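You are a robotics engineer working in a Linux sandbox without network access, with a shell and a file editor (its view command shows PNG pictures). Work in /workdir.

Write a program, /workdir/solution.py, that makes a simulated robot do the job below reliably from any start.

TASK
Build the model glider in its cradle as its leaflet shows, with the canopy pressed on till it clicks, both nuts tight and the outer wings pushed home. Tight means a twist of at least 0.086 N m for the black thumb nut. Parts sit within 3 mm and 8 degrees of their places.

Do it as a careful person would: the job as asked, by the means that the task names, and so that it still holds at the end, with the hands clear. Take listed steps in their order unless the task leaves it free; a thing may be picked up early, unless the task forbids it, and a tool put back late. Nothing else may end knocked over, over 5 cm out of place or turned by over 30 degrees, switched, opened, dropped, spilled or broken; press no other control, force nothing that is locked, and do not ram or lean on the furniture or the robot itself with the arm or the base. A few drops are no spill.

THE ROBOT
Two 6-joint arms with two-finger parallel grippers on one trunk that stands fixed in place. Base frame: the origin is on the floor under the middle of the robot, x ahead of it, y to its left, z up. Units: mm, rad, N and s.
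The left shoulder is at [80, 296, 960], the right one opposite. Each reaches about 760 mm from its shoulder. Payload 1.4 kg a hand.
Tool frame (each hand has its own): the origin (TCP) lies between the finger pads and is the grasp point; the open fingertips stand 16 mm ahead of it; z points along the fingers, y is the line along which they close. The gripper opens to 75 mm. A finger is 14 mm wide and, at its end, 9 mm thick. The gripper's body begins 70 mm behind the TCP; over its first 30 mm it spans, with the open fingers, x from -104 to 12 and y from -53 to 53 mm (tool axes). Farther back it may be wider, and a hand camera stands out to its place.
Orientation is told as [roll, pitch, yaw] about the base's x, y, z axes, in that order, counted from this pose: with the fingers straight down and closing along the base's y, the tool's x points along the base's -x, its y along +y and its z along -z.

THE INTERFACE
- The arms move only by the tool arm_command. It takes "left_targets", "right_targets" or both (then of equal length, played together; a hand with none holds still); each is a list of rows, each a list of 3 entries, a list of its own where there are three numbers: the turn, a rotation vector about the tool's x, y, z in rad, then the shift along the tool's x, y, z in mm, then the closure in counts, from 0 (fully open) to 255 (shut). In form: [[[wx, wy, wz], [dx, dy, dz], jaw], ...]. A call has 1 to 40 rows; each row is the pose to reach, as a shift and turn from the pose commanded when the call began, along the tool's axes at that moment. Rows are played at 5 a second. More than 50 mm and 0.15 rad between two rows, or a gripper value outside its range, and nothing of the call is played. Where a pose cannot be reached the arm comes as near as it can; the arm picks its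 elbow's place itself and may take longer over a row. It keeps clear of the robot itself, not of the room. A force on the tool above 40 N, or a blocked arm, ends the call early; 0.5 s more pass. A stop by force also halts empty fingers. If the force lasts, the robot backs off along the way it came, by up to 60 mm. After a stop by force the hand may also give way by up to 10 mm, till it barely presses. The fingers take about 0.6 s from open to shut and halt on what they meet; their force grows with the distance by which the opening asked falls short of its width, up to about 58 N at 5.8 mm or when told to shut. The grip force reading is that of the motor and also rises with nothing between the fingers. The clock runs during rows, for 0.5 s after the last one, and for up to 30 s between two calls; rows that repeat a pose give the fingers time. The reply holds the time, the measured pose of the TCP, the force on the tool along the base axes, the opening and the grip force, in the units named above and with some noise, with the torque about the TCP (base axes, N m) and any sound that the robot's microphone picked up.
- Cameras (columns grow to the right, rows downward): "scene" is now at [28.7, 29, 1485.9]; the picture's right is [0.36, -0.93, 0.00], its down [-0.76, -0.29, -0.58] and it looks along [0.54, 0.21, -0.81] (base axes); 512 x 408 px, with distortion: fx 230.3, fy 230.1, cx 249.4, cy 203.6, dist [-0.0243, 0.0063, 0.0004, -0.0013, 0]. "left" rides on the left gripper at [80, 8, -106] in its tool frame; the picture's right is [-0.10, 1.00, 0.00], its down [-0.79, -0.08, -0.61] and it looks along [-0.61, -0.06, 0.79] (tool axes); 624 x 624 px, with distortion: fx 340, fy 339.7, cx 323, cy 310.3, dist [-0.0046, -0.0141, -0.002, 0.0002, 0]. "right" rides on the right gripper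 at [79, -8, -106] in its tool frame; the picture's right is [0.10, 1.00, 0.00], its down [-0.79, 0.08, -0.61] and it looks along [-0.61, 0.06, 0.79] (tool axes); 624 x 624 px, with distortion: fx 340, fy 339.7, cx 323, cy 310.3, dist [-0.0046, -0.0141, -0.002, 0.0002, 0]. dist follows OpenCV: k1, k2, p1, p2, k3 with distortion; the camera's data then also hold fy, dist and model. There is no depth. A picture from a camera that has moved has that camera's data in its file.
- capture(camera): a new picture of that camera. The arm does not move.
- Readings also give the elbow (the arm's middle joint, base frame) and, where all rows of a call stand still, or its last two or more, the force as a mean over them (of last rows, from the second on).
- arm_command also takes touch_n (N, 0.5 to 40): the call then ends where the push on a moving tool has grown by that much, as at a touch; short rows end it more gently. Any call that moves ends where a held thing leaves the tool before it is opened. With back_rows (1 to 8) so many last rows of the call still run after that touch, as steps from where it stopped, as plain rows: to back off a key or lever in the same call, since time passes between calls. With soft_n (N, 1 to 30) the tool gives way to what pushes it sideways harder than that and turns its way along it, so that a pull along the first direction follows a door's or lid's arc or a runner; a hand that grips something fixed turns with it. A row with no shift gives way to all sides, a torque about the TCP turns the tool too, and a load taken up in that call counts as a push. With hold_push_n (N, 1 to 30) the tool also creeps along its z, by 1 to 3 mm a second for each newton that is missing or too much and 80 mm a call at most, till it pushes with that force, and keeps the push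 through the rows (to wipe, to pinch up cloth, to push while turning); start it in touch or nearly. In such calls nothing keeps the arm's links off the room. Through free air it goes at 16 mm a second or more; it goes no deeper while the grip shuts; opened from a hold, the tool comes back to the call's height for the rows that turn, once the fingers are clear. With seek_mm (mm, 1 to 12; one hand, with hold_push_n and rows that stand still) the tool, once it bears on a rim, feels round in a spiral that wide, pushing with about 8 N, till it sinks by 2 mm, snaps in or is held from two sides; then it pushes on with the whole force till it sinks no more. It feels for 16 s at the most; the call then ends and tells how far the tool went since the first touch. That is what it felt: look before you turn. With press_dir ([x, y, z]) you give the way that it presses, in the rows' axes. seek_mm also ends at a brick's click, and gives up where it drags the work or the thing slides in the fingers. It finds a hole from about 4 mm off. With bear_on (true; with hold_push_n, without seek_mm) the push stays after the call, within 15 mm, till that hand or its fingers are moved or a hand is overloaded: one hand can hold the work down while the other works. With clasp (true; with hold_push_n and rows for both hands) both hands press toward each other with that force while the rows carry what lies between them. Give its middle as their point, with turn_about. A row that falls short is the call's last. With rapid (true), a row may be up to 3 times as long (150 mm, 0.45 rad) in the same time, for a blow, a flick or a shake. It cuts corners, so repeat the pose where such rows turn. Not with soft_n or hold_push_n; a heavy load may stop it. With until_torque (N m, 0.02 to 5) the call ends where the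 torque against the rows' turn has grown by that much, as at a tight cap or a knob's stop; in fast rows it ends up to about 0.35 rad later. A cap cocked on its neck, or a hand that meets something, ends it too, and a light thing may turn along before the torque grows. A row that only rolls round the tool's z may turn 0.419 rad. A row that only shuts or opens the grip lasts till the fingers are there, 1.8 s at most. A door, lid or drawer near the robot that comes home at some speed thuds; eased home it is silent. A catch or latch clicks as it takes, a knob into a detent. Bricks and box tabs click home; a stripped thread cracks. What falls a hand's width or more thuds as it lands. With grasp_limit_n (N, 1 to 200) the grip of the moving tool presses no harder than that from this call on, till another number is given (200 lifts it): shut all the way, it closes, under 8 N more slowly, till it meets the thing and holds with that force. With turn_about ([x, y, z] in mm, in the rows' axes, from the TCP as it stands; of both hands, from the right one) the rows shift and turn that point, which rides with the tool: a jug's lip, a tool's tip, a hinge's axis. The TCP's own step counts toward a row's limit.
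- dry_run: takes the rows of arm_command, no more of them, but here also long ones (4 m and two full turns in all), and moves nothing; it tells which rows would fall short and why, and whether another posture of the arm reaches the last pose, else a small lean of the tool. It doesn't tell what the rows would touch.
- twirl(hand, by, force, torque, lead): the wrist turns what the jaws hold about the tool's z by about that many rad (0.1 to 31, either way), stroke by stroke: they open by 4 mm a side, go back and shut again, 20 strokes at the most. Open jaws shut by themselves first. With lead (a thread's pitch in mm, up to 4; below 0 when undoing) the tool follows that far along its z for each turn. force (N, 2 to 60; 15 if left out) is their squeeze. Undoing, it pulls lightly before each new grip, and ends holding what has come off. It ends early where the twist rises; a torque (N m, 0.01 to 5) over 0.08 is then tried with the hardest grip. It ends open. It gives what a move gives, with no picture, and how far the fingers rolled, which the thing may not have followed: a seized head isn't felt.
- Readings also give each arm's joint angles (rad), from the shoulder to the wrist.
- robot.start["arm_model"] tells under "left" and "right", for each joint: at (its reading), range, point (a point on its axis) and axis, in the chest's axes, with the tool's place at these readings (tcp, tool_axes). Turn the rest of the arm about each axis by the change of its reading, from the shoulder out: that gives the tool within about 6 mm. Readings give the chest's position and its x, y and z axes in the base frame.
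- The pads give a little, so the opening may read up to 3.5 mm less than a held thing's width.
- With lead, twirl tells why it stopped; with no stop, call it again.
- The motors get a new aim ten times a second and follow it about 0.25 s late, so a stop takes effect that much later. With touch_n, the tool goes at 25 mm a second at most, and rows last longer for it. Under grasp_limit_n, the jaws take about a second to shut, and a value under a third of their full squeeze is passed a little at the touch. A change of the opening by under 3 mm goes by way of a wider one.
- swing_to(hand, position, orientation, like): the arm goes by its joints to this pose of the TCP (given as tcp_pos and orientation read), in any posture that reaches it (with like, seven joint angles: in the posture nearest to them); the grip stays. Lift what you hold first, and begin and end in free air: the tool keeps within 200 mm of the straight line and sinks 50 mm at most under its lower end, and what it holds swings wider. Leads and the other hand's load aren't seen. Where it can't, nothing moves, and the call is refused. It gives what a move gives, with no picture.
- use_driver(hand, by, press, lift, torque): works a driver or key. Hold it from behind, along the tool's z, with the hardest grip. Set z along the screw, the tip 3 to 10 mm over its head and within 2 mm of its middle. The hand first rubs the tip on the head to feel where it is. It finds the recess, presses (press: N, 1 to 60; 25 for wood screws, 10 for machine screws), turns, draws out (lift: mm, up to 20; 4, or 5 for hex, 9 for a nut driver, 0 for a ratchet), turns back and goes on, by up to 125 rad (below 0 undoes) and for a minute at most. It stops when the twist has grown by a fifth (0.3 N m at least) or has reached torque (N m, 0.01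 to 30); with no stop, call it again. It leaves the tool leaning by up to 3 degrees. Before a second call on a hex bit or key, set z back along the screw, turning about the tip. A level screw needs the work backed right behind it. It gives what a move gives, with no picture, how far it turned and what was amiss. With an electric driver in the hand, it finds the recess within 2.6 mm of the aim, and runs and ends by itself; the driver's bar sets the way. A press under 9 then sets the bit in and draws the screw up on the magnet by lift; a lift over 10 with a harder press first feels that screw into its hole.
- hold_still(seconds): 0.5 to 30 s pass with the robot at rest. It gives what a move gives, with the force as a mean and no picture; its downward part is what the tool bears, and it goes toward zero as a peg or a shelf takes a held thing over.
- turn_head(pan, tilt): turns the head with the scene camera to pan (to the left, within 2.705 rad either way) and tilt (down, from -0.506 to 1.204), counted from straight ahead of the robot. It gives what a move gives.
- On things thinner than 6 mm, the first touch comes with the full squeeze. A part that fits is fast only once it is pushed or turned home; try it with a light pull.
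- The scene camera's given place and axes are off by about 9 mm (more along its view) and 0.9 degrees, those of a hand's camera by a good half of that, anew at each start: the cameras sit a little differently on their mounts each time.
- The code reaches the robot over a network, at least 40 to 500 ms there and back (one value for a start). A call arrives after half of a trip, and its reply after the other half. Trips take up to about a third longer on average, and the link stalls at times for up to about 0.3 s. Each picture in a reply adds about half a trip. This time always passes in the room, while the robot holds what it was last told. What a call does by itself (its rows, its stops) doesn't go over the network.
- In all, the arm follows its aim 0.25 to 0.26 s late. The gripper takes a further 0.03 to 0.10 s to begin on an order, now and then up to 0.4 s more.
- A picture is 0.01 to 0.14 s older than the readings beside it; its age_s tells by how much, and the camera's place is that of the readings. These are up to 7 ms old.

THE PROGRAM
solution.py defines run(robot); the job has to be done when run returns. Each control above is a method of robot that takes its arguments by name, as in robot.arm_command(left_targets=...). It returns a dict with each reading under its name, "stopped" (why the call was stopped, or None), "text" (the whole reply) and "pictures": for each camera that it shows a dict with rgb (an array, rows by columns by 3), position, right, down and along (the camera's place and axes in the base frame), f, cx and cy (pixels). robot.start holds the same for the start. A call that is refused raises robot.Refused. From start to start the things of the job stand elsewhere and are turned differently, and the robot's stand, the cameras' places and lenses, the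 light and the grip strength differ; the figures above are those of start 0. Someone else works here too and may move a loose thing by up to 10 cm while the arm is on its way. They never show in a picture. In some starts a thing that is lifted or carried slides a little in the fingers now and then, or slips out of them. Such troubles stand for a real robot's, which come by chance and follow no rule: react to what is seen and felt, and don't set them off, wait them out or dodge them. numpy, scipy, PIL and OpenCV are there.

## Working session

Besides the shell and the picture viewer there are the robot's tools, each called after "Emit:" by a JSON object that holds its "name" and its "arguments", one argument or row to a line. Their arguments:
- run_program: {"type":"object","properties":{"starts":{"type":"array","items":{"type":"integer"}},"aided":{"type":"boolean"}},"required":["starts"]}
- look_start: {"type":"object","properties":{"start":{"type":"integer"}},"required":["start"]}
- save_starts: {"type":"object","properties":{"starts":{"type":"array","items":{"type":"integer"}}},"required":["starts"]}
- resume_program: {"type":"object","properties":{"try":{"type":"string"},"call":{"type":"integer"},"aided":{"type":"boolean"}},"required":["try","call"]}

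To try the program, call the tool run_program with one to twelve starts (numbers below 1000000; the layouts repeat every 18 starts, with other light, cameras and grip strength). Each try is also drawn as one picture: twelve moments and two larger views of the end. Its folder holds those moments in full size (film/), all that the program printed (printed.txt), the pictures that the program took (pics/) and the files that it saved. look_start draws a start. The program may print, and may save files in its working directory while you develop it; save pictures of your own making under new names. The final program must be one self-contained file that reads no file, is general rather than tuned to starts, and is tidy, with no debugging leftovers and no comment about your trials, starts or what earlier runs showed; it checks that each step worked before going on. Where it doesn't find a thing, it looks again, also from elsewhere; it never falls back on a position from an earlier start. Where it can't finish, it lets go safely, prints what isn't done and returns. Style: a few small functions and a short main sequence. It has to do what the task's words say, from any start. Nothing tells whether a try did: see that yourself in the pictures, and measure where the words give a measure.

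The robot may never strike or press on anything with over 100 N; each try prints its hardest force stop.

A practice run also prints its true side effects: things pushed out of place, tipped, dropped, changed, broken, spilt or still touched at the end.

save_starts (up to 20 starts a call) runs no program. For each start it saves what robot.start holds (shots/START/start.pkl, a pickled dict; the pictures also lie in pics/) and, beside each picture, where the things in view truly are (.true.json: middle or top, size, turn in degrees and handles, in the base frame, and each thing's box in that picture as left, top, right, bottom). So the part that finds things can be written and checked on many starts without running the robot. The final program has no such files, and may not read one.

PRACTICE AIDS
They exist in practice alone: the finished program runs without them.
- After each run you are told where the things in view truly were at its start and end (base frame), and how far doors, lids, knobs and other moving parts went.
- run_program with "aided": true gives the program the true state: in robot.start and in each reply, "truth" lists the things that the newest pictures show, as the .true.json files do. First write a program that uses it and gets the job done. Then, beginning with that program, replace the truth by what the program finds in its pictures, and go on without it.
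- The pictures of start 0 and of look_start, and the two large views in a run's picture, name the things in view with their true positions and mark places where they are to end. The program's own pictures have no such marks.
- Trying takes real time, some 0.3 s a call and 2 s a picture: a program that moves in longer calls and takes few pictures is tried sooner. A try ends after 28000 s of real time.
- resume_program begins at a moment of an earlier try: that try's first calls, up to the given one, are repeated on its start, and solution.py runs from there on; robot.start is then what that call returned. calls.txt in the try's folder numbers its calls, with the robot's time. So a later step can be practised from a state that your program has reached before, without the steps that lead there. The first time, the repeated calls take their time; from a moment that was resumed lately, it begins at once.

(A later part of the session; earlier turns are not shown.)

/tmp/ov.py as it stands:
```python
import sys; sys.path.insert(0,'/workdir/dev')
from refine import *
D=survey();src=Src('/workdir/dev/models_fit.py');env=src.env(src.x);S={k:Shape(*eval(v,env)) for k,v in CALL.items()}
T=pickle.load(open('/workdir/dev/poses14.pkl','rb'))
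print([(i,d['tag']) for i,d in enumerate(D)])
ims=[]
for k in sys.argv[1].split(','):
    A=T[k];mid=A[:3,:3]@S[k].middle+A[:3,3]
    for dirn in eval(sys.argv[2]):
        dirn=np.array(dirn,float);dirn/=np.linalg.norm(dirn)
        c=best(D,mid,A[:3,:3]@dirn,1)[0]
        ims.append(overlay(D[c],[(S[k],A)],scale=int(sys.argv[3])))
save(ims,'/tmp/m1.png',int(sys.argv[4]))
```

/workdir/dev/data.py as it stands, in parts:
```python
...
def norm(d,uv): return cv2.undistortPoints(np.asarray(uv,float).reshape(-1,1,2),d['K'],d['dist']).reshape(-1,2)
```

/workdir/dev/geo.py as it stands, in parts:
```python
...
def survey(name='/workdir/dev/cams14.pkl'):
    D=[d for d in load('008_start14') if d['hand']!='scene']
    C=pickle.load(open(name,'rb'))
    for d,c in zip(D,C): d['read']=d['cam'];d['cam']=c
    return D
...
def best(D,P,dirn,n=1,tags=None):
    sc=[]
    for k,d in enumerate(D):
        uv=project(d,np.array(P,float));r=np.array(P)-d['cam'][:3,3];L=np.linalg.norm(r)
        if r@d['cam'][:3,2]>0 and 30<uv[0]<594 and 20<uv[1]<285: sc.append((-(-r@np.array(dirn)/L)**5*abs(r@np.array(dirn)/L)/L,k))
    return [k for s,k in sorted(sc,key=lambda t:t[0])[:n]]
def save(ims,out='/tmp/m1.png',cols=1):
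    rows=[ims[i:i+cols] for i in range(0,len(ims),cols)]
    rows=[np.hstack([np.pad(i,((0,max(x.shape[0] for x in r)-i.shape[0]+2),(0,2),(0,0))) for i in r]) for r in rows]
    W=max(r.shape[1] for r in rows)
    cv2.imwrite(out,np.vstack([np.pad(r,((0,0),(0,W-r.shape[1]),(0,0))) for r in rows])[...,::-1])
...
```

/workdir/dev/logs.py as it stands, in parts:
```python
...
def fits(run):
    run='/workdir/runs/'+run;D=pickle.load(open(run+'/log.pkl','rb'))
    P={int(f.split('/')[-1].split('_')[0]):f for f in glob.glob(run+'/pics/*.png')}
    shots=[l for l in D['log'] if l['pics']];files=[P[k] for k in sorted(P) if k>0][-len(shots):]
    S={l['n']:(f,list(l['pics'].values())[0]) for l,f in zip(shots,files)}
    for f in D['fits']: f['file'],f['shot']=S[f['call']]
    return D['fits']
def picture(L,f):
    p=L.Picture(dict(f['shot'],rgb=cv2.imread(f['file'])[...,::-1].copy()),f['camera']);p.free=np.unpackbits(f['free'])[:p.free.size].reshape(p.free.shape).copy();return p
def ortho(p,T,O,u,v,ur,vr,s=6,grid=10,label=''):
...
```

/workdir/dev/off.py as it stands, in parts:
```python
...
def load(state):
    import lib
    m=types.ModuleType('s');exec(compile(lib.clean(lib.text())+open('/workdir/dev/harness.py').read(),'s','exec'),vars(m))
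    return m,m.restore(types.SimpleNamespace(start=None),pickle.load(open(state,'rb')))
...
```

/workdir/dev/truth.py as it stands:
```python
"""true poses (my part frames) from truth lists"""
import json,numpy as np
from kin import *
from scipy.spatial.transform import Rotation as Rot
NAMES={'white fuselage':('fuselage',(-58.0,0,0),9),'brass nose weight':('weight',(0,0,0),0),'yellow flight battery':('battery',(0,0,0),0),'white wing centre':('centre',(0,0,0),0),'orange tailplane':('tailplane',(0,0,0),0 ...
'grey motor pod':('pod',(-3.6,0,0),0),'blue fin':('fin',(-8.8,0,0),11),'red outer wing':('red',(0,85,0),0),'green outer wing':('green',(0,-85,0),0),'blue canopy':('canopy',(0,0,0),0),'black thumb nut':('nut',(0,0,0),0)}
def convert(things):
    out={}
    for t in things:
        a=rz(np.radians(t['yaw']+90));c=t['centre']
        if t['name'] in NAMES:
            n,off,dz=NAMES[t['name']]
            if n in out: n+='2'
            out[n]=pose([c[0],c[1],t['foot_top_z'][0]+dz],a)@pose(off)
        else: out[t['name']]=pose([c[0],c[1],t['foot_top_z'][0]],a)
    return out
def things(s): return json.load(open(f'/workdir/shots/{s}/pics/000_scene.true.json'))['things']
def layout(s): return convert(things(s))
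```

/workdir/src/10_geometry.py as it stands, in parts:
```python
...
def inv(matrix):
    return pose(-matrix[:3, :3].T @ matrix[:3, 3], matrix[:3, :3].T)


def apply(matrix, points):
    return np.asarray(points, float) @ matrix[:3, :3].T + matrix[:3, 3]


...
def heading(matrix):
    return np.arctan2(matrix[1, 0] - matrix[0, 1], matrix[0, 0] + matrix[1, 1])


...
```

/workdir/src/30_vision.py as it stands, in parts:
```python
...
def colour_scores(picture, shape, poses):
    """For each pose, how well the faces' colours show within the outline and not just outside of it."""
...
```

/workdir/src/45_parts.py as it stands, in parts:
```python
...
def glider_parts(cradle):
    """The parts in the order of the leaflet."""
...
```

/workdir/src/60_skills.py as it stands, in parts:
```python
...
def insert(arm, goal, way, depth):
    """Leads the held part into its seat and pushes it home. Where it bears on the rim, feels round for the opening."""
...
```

View /tmp/m1.png

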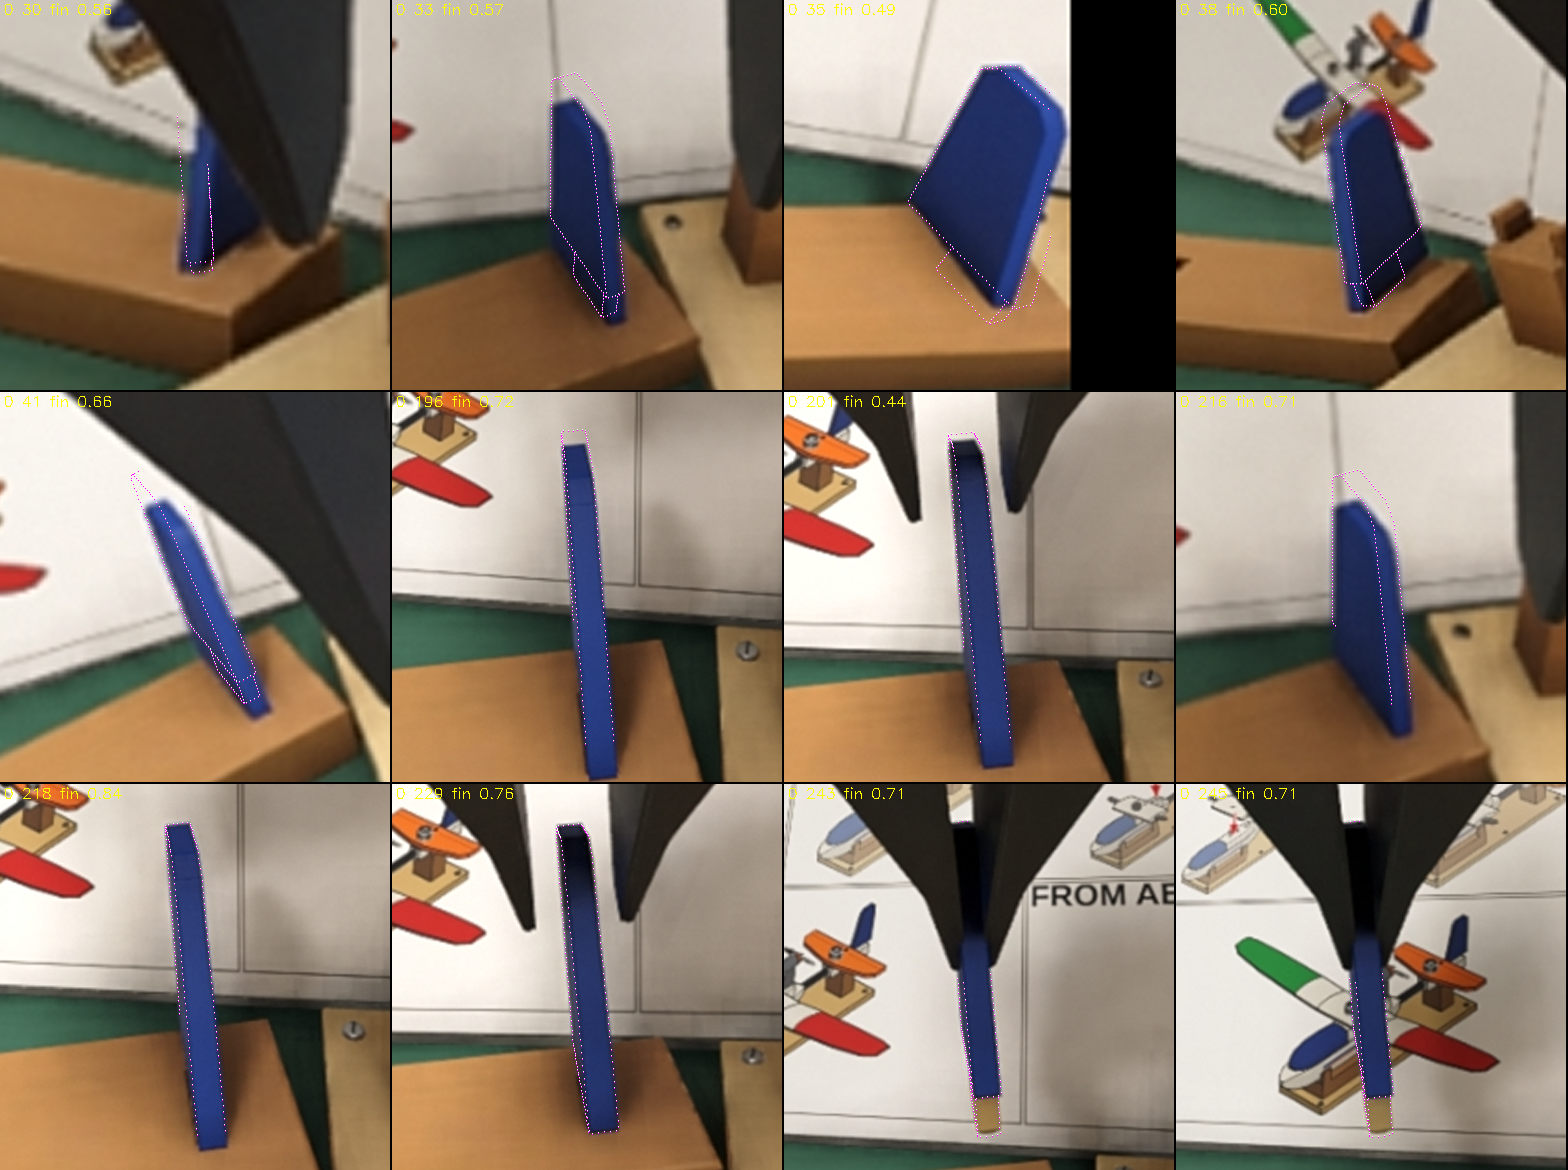

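```bash
cd /workdir && export OMP_NUM_THREADS=1 && sed -n 22,40p dev/geo.py; cat dev/ov.py; sed -n 1,60p dev/refine2.py; grep -o '"name": "fin holder"[^}]*' shots/14/pics/000_scene.true.json; python3 - <<'E'
import sys;sys.path.insert(0,'/workdir/dev')
import truth,numpy as np
for s in range(18):
    T=truth.things(s);h=[t for t in T if t['name']=='fin holder'];l=truth.layout(s)
    if h and 'fin' in l: print(s,np.round((np.linalg.inv(l['fin'])@np.r_[h[0]['centre'],1])[:3],1),h[0].get('size'),h[0]['yaw'],end=' | ')
E
```

```text
    return im
def best(D,P,dirn,n=1,tags=None):
    sc=[]
    for k,d in enumerate(D):
        uv=project(d,np.array(P,float));r=np.array(P)-d['cam'][:3,3];L=np.linalg.norm(r)
        if r@d['cam'][:3,2]>0 and 30<uv[0]<594 and 20<uv[1]<285: sc.append((-(-r@np.array(dirn)/L)**5*abs(r@np.array(dirn)/L)/L,k))
    return [k for s,k in sorted(sc,key=lambda t:t[0])[:n]]
def save(ims,out='/tmp/m1.png',cols=1):
    rows=[ims[i:i+cols] for i in range(0,len(ims),cols)]
    rows=[np.hstack([np.pad(i,((0,max(x.shape[0] for x in r)-i.shape[0]+2),(0,2),(0,0))) for i in r]) for r in rows]
    W=max(r.shape[1] for r in rows)
    cv2.imwrite(out,np.vstack([np.pad(r,((0,0),(0,W-r.shape[1]),(0,0))) for r in rows])[...,::-1])
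def tri(D,obs):
    H=np.zeros((3,3));g=np.zeros(3)
    for k,uv in obs:
        d=D[k];r=d['cam'][:3,:3]@np.r_[norm(d,uv)[0],1];r/=np.linalg.norm(r);A=np.eye(3)-np.outer(r,r);H+=A;g+=A@d['cam'][:3,3]
    return np.linalg.solve(H,g)
import sys; sys.path.insert(0,'/workdir/dev')
from refine2 import *
try: D=pickle.load(open('/tmp/D14.pkl','rb'))
except: D=setup();pickle.dump(D,open('/tmp/D14.pkl','wb'))
T=pickle.load(open('/workdir/dev/poses14.pkl','rb'))
S={k:L.Thing(k,eval(v,vars(L)),T[k]) for k,v in CALL.items()}
ims=[]
for k in sys.argv[1].split(','):
    A=T[k]
    for dirn in eval(sys.argv[2]):
        dirn=np.array(dirn,float);dirn/=np.linalg.norm(dirn)
        c=best(D,S[k].middle,A[:3,:3]@dirn,1)[0];p=L.Picture(lib.shot(D[c]),D[c]['cam'])
        w=np.ptp(p.project(L.apply(A,S[k].shape.corners)),axis=0).max()+20
        ims.append(lib.overlay(L,p,[S[k]],list(S.values())+hand(D[c]),scale=max(1,int(int(sys.argv[3])/w))))
save(ims,'/tmp/m1.png',int(sys.argv[4]))
import sys,re; sys.path.insert(0,'/workdir/dev')
from geo import *
import lib, scipy.sparse as sp
L=lib.load(30)
class Src:
    def __init__(s,f='/workdir/src/20_models.py'):
        s.f=f;s.text=open(f).read();s.pat=r'~(-?[\d.]+)'
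        s.x=np.array([float(v) for v in re.findall(s.pat,s.text)]);k=iter(range(999))
        s.code=compile(re.sub(s.pat,lambda m:f'X[{next(k)}]',s.text),'m','exec')
    def env(s,x,light=False):
        e=dict(vars(L),X=x)
        if light: e['Shape']=lambda a,b=():np.vstack([i[1] for i in (*a,*b)])
        exec(s.code,e);return e
    def write(s,x,f):
        k=iter(x);open(f,'w').write(re.sub(s.pat,lambda m:'~%.2f'%next(k),s.text))
CALL=dict(cradle='cradle_shape()',fuselage='fuselage_shape()',centre='centre_shape()',tailplane='tailplane_shape()',red="wing_shape('red',-1)",green="wing_shape('green',1)",pod='pod_shape()',fin='fin_shape()',canopy='canopy_shape()',battery='battery_shape()',weight='weight_shape()',nut='nut_shape()',nut2='nut_shape()')
def at(x,y,z,a,off=(0,0,0)): return pose([x,y,z],rz(np.radians(a)))@pose(off)
TRUE=dict(cradle=at(354,-65,740,0),fuselage=at(434,-367,756,5,(-58.5,0,0)),centre=at(380,-193,758,-15),tailplane=at(464,-216,758,-15),red=at(257,-231,758,4,(0,85,0)),green=at(263,89,758,9,(0,-85,0)),
  pod=at(410,271,740,266,(-3.3,0,0)),fin=at(496,38,760,6,(-8.5,0,0)),canopy=at(359,57,740,74),battery=at(278,230,740,95),weight=at(412,-18,740,0),nut=at(357,161,740,0),nut2=at(546,84,740,0))
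FING={s:L.finger_shape(s) for s in (1,-1)};BODY=L.Shape([('black',L.box(-97,9,-50,50,-82,-62))])
def hand(d):
    M=d['fm'];T=d['cam']@inv(M)
    return [L.Thing('f',FING[s],T@pose([0,s*37.5,0])) for s in (1,-1)]+[L.Thing('b',BODY,T)]
def setup():
    D=survey()
    for h in SIDE:
        G=[d for d in D if d['hand']==h][::5];M=inv(G[0]['tool'])@G[0]['read'];P=[L.Picture(lib.shot(d),M) for d in G]
        root=L.Thing('r',FING[1],pose([0,37.5,0]));g=L.Thing('g',FING[-1],pose([0,-75,0]),root)
        L.fit(P,root,L.spread(5,.5),[root,g],M);L.fit(P,root,L.spread(1,.5),[root,g],M)
        for d in D:
            if d['hand']==h: d['fm']=inv(root.pose@pose([0,-37.5,0]))@M
    return D
import logs
KEY={'fuselage':'fuselage','battery':'battery','weight':'weight','canopy':'canopy','tailplane':'tailplane','wing centre':'centre','wing nut':'nut','tail nut':'nut2','fin':'fin','pod':'pod','green wing':'green','red wing':'red','cradle':'cradle'}
def closeups(runs):
    out={}
    for run in runs:
        for f in logs.fits(run):
            if f['q']>0.5 and f['joints'] is not None and not(run=='015' and f['at']>500):
                e=out.setdefault((run,f['call']),dict(f=f,names={}))
                e['scene']={KEY[n]:T for n,T in f['scene'].items() if n in KEY};e['names'][KEY[f['name']]]=1;e.setdefault('free',f['free'])
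                if f['name']=='fuselage': e['names'].update({KEY[n]:1 for n,T in f['scene'].items() if n in('canopy','tailplane','wing centre','fin','pod','green wing','red wing') and T[2,3]>790})
    for e in out.values(): e['pic']=logs.picture(L,dict(e['f'],free=e['free']))
    return list(out.values())
def extra(E,S,dV,R_,nx,dil):
    H=np.zeros((nx+1,nx+1));g=np.zeros(nx+1);stat={}
    for e in E:
        p=e['pic'];sc={k:L.Thing(k,S[k].shape,L.from_step(L.to_step(T))) for k,T in e['scene'].items()}
        for k in e['names']:
            t=sc[k];s=t.shape
            if 'fitted' not in e: L.fit([p],t,L.spread(1.5,.7),list(sc.values()))
            P,uv,nn,G,ln,col,rim,idx=L.trace(p,t,list(sc.values()))
            if len(P)<20: continue
            gr,lk=L.edge_profile(p,uv,nn,col,R_);r,st=L.nearest_edges(gr,lk,R_);r=r-dil*rim
            w=st*np.minimum(ln/3,1)/(1+(r/(R_/4))**2)**2/max(1,R_/3)**2*.5
            dP=dV[k][s.start[idx]]*(1-s.share[idx])[...,None]+dV[k][s.end[idx]]*s.share[idx][...,None]
            A=np.c_[G,np.cross(P-t.middle,G)];B=np.c_[np.einsum('ni,nij->nj',G@t.pose[:3,:3],dP),rim]
            Hi=np.linalg.inv(A.T*w@A+np.diag([.3]*3+[1000]*3));W=B.T*w@A
            H+=B.T*w@B-W@Hi@W.T;g+=B.T@(w*r)-W@Hi@(A.T@(w*r));d=Hi@(A.T@(w*r))
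            e['scene'][k]=pose(t.middle+d[:3],rotm(d[3:]))@pose(-t.middle)@t.pose;stat.setdefault(k,[]).extend(np.abs(r[st>.3]))
0 [  0.   40.7 -10. ] [120.0, 50.0, 20.0] -75.0 | 4 [  0.2  39.6 -10. ] [120.0, 50.0, 20.0] -82.0 | 5 [  0.4  40.7 -10. ] [120.0, 50.0, 20.0] -92.0 | 6 [ -0.7  39.9 -10. ] [120.0, 50.0, 20.0] -102.0 | 10 [ -0.2  40.  -10. ] [120.0, 50.0, 20.0] -90.0 | 11 [ -0.4  40.2 -10. ] [120.0, 50.0, 20.0] -80.0 | 16 [  0.2  40.3 -10. ] [120.0, 50.0, 20.0] -88.0 | 
```

```bash
cd /workdir && export OMP_NUM_THREADS=1 && cat > /tmp/a.py <<'E'
import sys; sys.path.insert(0,'/workdir/dev')
from geo import *
import logs,lib
L=lib.load(30)
D=survey();T=pickle.load(open('/workdir/dev/poses14.pkl','rb'))['fin']
O=T[:3,3];ims=[]
for k in best(D,O+T[:3,1]*60,(0,0,1),2):
    ims.append(ortho(D[k],O,-T[:3,1],T[:3,0],(-110,35),(-32,32),s=5,label='u=-y v=x %d'%k))
F=[f for f in logs.fits('018_start0') if f['name']=='fin' and f['at'] in(243,245,260,261,262,263,264)]+[f for f in logs.fits('018_start9') if f['name']=='fin' and 60<f['at']<90]
for f in F[1:2]+F[-2:]:
    p=logs.picture(L,f);print(f['at'],L.apply(L.inv(f['pose']),p.eye))
    ims.append(logs.ortho(p,f['pose'],(-9.5,0,0),(0,-1,0),(0,0,1),(-8,8),(-16,10),s=14,grid=2,label=str(f['at'])))
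    ims.append(logs.ortho(p,f['pose'],(0,0,-11),(0,-1,0),(1,0,0),(-20,20),(-25,25),s=6,grid=10))
save(ims,'/tmp/m1.png',2) if 0 else None
a=np.hstack(ims[:2]);b=[np.pad(i,((0,380-i.shape[0]),(0,2),(0,0))) for i in ims[2:]];save([a,np.hstack(b)])
E
python3 /tmp/a.py
```

```text
245 [-134.12    9.24   70.28]
81 [-125.3     8.5    98.77]
88 [-125.13    8.64   99.64]
```

View /tmp/m1.png

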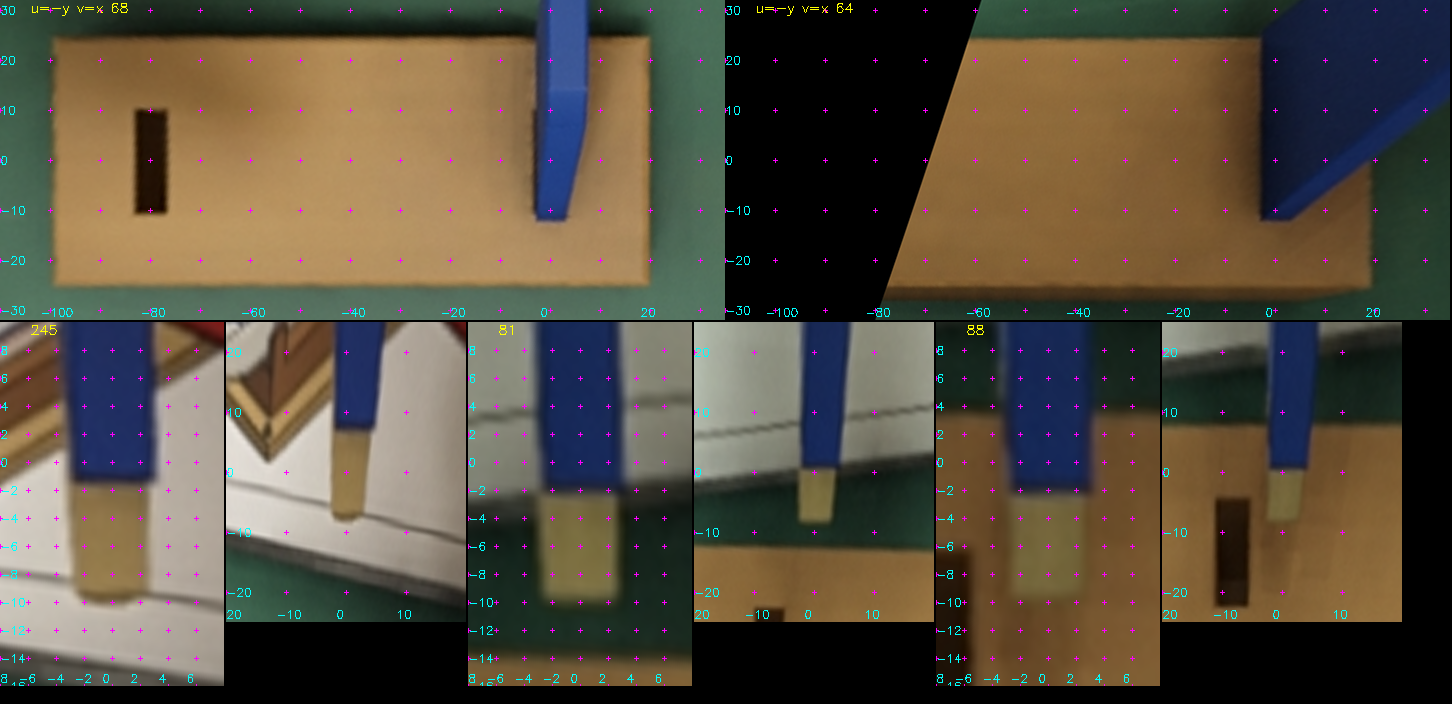

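```bash
cd /workdir && export OMP_NUM_THREADS=1 && awk '$1>=40 && $1<=125' runs/018_start9/notes.txt | grep 'FIT fin\|shut\|STOP' | sed 's/ lag.* w/ w/' | cut -c1-130; python3 dev/fits.py -390 018_9:50-120:fin;  python3 - <<'E'
import cv2
im=cv2.imread('/tmp/m1.png');cv2.imwrite('/tmp/m1.png',im[:784])
E
```

```text
52 STOPOVER fin left 1.3 [564.5 130.4 759.6 0.0 0.0 -0.1] !!
55 FIT fin q0.78 at [558.4 59.2 760.3] [-0.1 0.0 -6.9] moved [2.1 8.3 0.3] [-0.1 0.0 -1.0]
63 FIT fin q0.71 at [557.8 59.2 762.0] [-0.1 0.0 -6.5] moved [-0.6 0.1 2.0] [-0.1 0.0 0.4]
74 shut 6.0 l z801.6 err [0.7 -0.5 0.7] rot [-0.2 -0.3 -0.1] w4.7
79 FIT fin q0.71 at [557.7 58.9 805.1] [-0.5 -0.6 -6.7] moved [0.9 0.1 -0.0] [-0.4 -0.7 -0.1]
81 FIT fin q0.74 at [564.4 130.7 809.9] [0.0 -0.5 -5.8] moved [0.2 -0.0 -0.1] [-0.1 -0.3 -0.2]
81 FIT fin's holder q0.89 at [558.9 58.4 759.9] [0.1 -0.2 -6.9] moved [1.4 -0.8 -1.8] [0.3 -0.2 -0.4]
88 FIT fin q0.70 at [566.6 129.1 784.9] [0.7 -0.5 -6.4] moved [0.2 -0.0 -0.2] [-0.0 -0.3 0.1]
88 FIT fin's holder q0.82 at [559.3 58.2 759.2] [-0.0 -0.1 -7.0] moved [0.5 -0.2 -0.9] [-0.1 0.1 -0.1]
103 FIT fin q0.76 at [570.1 129.8 813.9] [0.1 -1.4 -6.2] moved [0.1 -0.0 -0.1] [-0.1 -0.5 -0.1]
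103 FIT fin's holder q0.89 at [559.5 59.7 759.1] [-0.0 -0.2 -6.9] moved [0.1 1.5 -0.1] [-0.0 -0.1 0.1]
113 FIT fin q0.72 at [567.1 130.8 782.0] [0.1 -0.3 -6.2] moved [0.1 -0.0 -0.2] [-0.0 -0.1 0.1]
113 FIT fin's holder q0.67 at [560.2 59.8 758.9] [0.3 -0.1 -6.6] moved [0.5 0.1 0.0] [0.3 0.2 0.3]
```

View /tmp/m1.png

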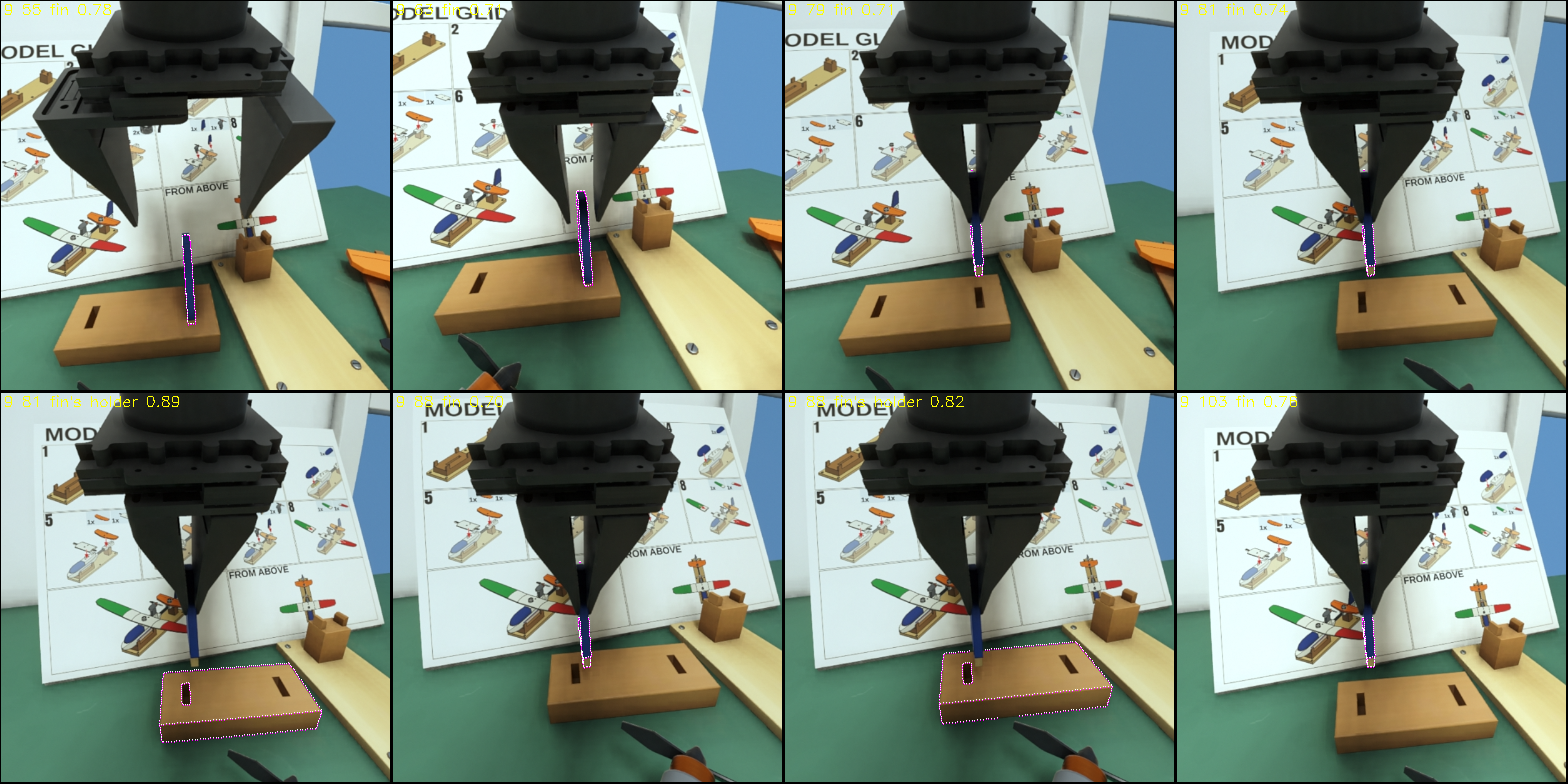

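```bash
cd /workdir && export OMP_NUM_THREADS=1 && grep 'FIT cradle' runs/018_start3/notes.txt | cut -c1-110 | head -12; awk '$1>=795' runs/018_start14/notes.txt | grep 'FIT fus' | cut -c1-120; cat > /tmp/a.py <<'E'
import sys; sys.path.insert(0,'/workdir/dev')
import logs,lib,truth,p1,numpy as np
L=p1.L;P=L.glider_parts(None)
for s in (14,0,12,5,9):
    T=truth.layout(s);o=[];seen=set()
    for f in logs.fits('018_start%d'%s):
        if f['name']!='cradle' and f['before'] is f['pose'] or (f['name']!='cradle' and np.allclose(f['before'],f['pose'])):
            if f['at']>60: continue
            sh=P[f['name']].shape;keys=['nut','nut2'] if 'nut' in f['name'] else [p1.MAP[f['name']]]
            e=min(np.linalg.norm((L.apply(f['pose'],sh.middle)-L.apply(T[k],sh.middle))[:2]) for k in keys if k in T) if any(k in T for k in keys) else -1
            a=np.degrees(L.heading(f['pose']@L.inv(T[keys[0]]))) if keys[0] in T and f['name'] not in('weight','wing nut','tail nut','battery') else 0
            c=L.colour_scores(logs.picture(L,f),sh,f['pose'][None])[0]
            if f['q']>.55: o.append('%s%s q%.2f c%.2f e%.0f a%.0f'%('*' if e>7 or abs(a)>6 else '',f['name'][:6],f['q'],c,e,a))
    print(s,' | '.join(o))
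E
python3 /tmp/a.py; python3 dev/fits.py -390 018_3:15-22:cradle
```

```text
5 FIT cradle q0.87 at [449.8 35.9 730.6] [1.2 1.5 0.7] moved [-1.3 0.8 -11.5] [1.1 1.5 0.1]
7 FIT cradle q0.84 at [453.9 31.5 744.6] [-0.5 -0.9 -0.1] moved [1.7 -3.8 5.8] [-0.5 -0.9 -0.7]
9 FIT cradle q0.64 at [451.6 36.1 738.9] [-0.2 -0.0 1.0] moved [-0.2 2.1 -1.1] [-0.2 -0.0 0.4]
11 FIT cradle q0.81 at [451.8 33.5 744.8] [-0.3 0.1 0.7] moved [0.1 -0.9 4.7] [-0.3 0.1 0.1]
13 FIT cradle q0.80 at [450.3 34.0 742.5] [-0.1 0.2 0.8] moved [-1.4 -0.4 2.2] [-0.1 0.2 0.2]
15 FIT cradle q0.76 at [451.5 35.2 737.9] [-0.5 -0.1 0.6] moved [-0.3 0.8 -2.0] [-0.5 -0.1 -0.0]
18 FIT cradle q0.56 at [430.7 23.0 724.3] [0.1 0.2 -3.1] moved [-21.1 -16.6 -15.9] [0.1 0.2 -3.7]
20 FIT cradle q0.72 at [451.9 18.7 722.9] [3.5 2.2 179.6] moved [-151.5 -15.6 -14.1] [3.5 2.2 179.0]
22 FIT cradle q0.22 at [616.0 223.5 738.6] [0.3 0.3 -40.0] moved [146.3 138.6 -2.0] [0.3 0.3 -40.7]
24 FIT cradle q0.15 at [568.5 288.8 734.9] [0.5 -0.2 -13.2] moved [114.5 235.6 -5.0] [0.5 -0.2 -13.9]
26 FIT cradle q0.20 at [455.5 36.3 737.6] [-0.4 -0.9 0.3] moved [3.3 1.5 -1.2] [-0.4 -0.9 -0.3]
28 FIT cradle q0.13 at [549.8 283.8 738.1] [-0.6 0.7 -170.3] moved [-53.5 235.3 -1.5] [-0.6 0.7 -170.9]
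802 FIT fuselage q0.80 at [370.7 -61.0 770.0] [1.3 0.4 0.2] moved [-0.6 -1.2 0.1] [1.8 0.1 -0.1]
811 FIT fuselage q0.70 at [370.7 -60.7 769.8] [1.7 0.4 0.4] moved [0.0 0.3 -0.2] [0.4 -0.0 0.2]
837 FIT fuselage q0.35 at [369.0 -62.2 770.4] [0.7 0.5 0.4] moved [-1.6 -1.0 0.4] [-1.0 0.1 0.0]
916 FIT fuselage q0.75 at [369.5 -63.2 770.1] [-2.9 0.1 0.5] moved [-1.3 -0.2 0.5] [-4.6 -0.2 0.1]
921 FIT fuselage q0.59 at [368.9 -62.0 769.5] [-3.0 -0.2 0.4] moved [-0.7 1.2 -0.4] [-0.2 -0.3 -0.1]
940 FIT fuselage q0.73 at [368.5 -62.0 770.5] [-0.3 0.1 0.7] moved [-0.3 -1.0 0.7] [2.7 0.3 0.3]
14 *weight q0.85 c0.53 e10 a0 | *tailpl q0.84 c0.51 e13 a0 | *wing c q0.88 c0.76 e12 a0 | *canopy q0.88 c0.79 e12 a-0 | *wing n q0.58 c0.70 e541 a0 | *tail n q0.58 c0.70 e541 a0 | *wing n q0.86 c0.79 e12 a0 | *tail n q0.91 c0.71 e13 a0 | *pod q0.71 c0.61 e12 a0 | *fusela q0.93 c0.60 e12 a0 | *batter q0.80 c0.34 e12 a0 | *fin q0.72 c0.53 e143 a-112 | *green  q0.93 c0.85 e11 a1 | *red wi q0.90 c0.69 e12 a-0
0 *batter q0.82 c0.28 e17 a0 | *tailpl q0.91 c0.77 e15 a-0 | *wing c q0.86 c0.73 e17 a-0 | *wing n q0.92 c0.64 e18 a0 | *fin q0.56 c0.42 e15 a-146 | *red wi q0.97 c0.58 e17 a-1 | *weight q0.55 c0.56 e20 a0 | *tail n q0.87 c0.82 e24 a0 | *fin q0.57 c0.47 e28 a-2 | *pod q0.62 c0.49 e20 a-1 | *weight q0.70 c0.57 e21 a0 | *fusela q0.72 c0.64 e19 a-0 | *fin q0.60 c0.39 e28 a2 | *fin q0.66 c0.47 e35 a-1 | *canopy q0.93 c0.84 e22 a-1 | *green  q0.93 c0.89 e21 a-1
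12 fusela q0.83 c0.48 e4 a-0 | tailpl q0.89 c0.86 e5 a-0 | wing c q0.79 c0.89 e6 a-0 | *fin q0.56 c0.41 e19 a3 | *weight q0.70 c0.47 e9 a0 | *wing n q0.88 c0.76 e9 a0 | *tail n q0.84 c0.73 e10 a0 | *pod q0.67 c0.48 e10 a-0 | *canopy q0.84 c0.70 e10 a-0 | *batter q0.73 c0.39 e10 a0 | *green  q0.87 c0.86 e9 a-1 | *fin q0.74 c0.45 e12 a-1 | *red wi q0.83 c0.59 e12 a-0
5 *canopy q0.71 c0.49 e13 a0 | *tailpl q0.82 c0.36 e10 a-1 | *pod q0.71 c0.35 e9 a-1 | *wing n q0.94 c0.78 e11 a0 | *tail n q0.92 c0.76 e9 a0 | *batter q0.91 c0.31 e8 a0 | *fusela q0.71 c0.68 e10 a-1 | *wing c q0.86 c0.81 e10 a-1 | weight q0.71 c0.65 e6 a0 | *fin q0.90 c0.70 e12 a179 | *red wi q0.92 c0.81 e8 a-1 | *green  q0.97 c0.87 e8 a-1
9 tailpl q0.77 c0.37 e3 a-0 | fin q0.73 c0.26 e7 a0 | weight q0.74 c0.68 e6 a0 | wing c q0.83 c0.81 e6 a-0 | wing n q0.80 c0.74 e5 a0 | pod q0.63 c0.44 e6 a-2 | *batter q0.75 c0.39 e8 a0 | *canopy q0.90 c0.57 e8 a-0 | *tail n q0.83 c0.78 e8 a0 | green  q0.94 c0.78 e4 a0 | fusela q0.64 c0.52 e5 a0 | red wi q0.97 c0.55 e3 a-0
```

View /tmp/m1.png

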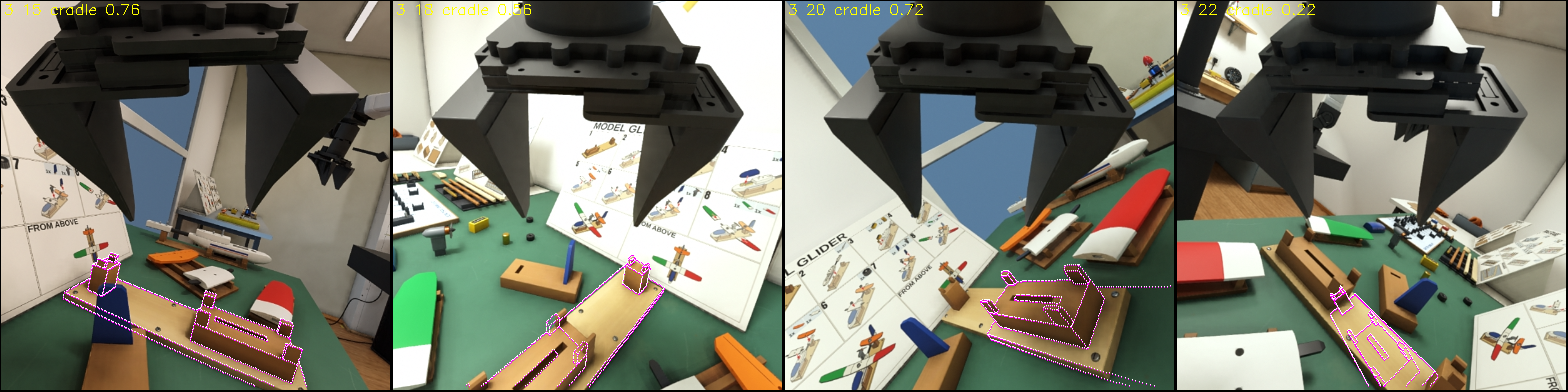

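```bash
cd /workdir && cat runs/018_*/notes.txt | grep '>>' | cut -d' ' -f2- | sed 's/[0-9.-]\+/N/g' | sort | uniq -c | sort -rn | cut -c1-420 | head -12; grep -h -A3 -B1 'left the tool' runs/018_start5/notes.txt | sed 's/ lag.* w/ w/' | cut -c1-130 | head -24
```

```text
      3   >> arm_command stopped in row N (right hand): the torque grew by the amount asked; the commanded pose is now the measured one | stopped in row N (right hand): the torque grew by the amount asked; the commanded pose is now the measured one
      2   >> arm_command stopped in row N (left hand): the held thing left the tool; the commanded pose is now the measured one | stopped in row N (left hand): the held thing left the tool; the commanded pose is now the measured one
574 adv 11.6 l z846.5 err [-0.8 -0.5 11.6] rot [-0.0 0.2 -0.4] w54.4
575   >> arm_command stopped in row 4 (left hand): the held thing left the tool; the commanded pose is now the measured one | stop
575 TROUBLE wing centre the left arm was stopped: stopped in row 4 (left hand): the held thing left the tool; the commanded pose i
576   >> arm_command stopped in row 1 (left hand): the held thing left the tool; the commanded pose is now the measured one | stop
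576 SKIP mount wing centre the left arm was stopped: stopped in row 1 (left hand): the held thing left the tool; the commanded pos
576 ent(restore(robot, pickle.loads(base64.b64decode(STATE))) if STATE else Bench(robot))
    ~~~~~~~~~~^^^^^^^^^^^^^^^^^^^^^^^^^^^^^^^^^^^^^^^^^^^^^^^^^^^^^^^^^^^^^^^^^^^^^^^^^^^^^^^^^^
  File "solution.py", line 1476, in experiment
--
    raise Trouble(f'the {self.name} arm was stopped: {reply["stopped"] or "out of reach"}')
<run_path>.Trouble: the left arm was stopped: stopped in row 1 (left hand): the held thing left the tool; the commanded pose is no
 !!
576 END t=830 cpu=156 !!
```

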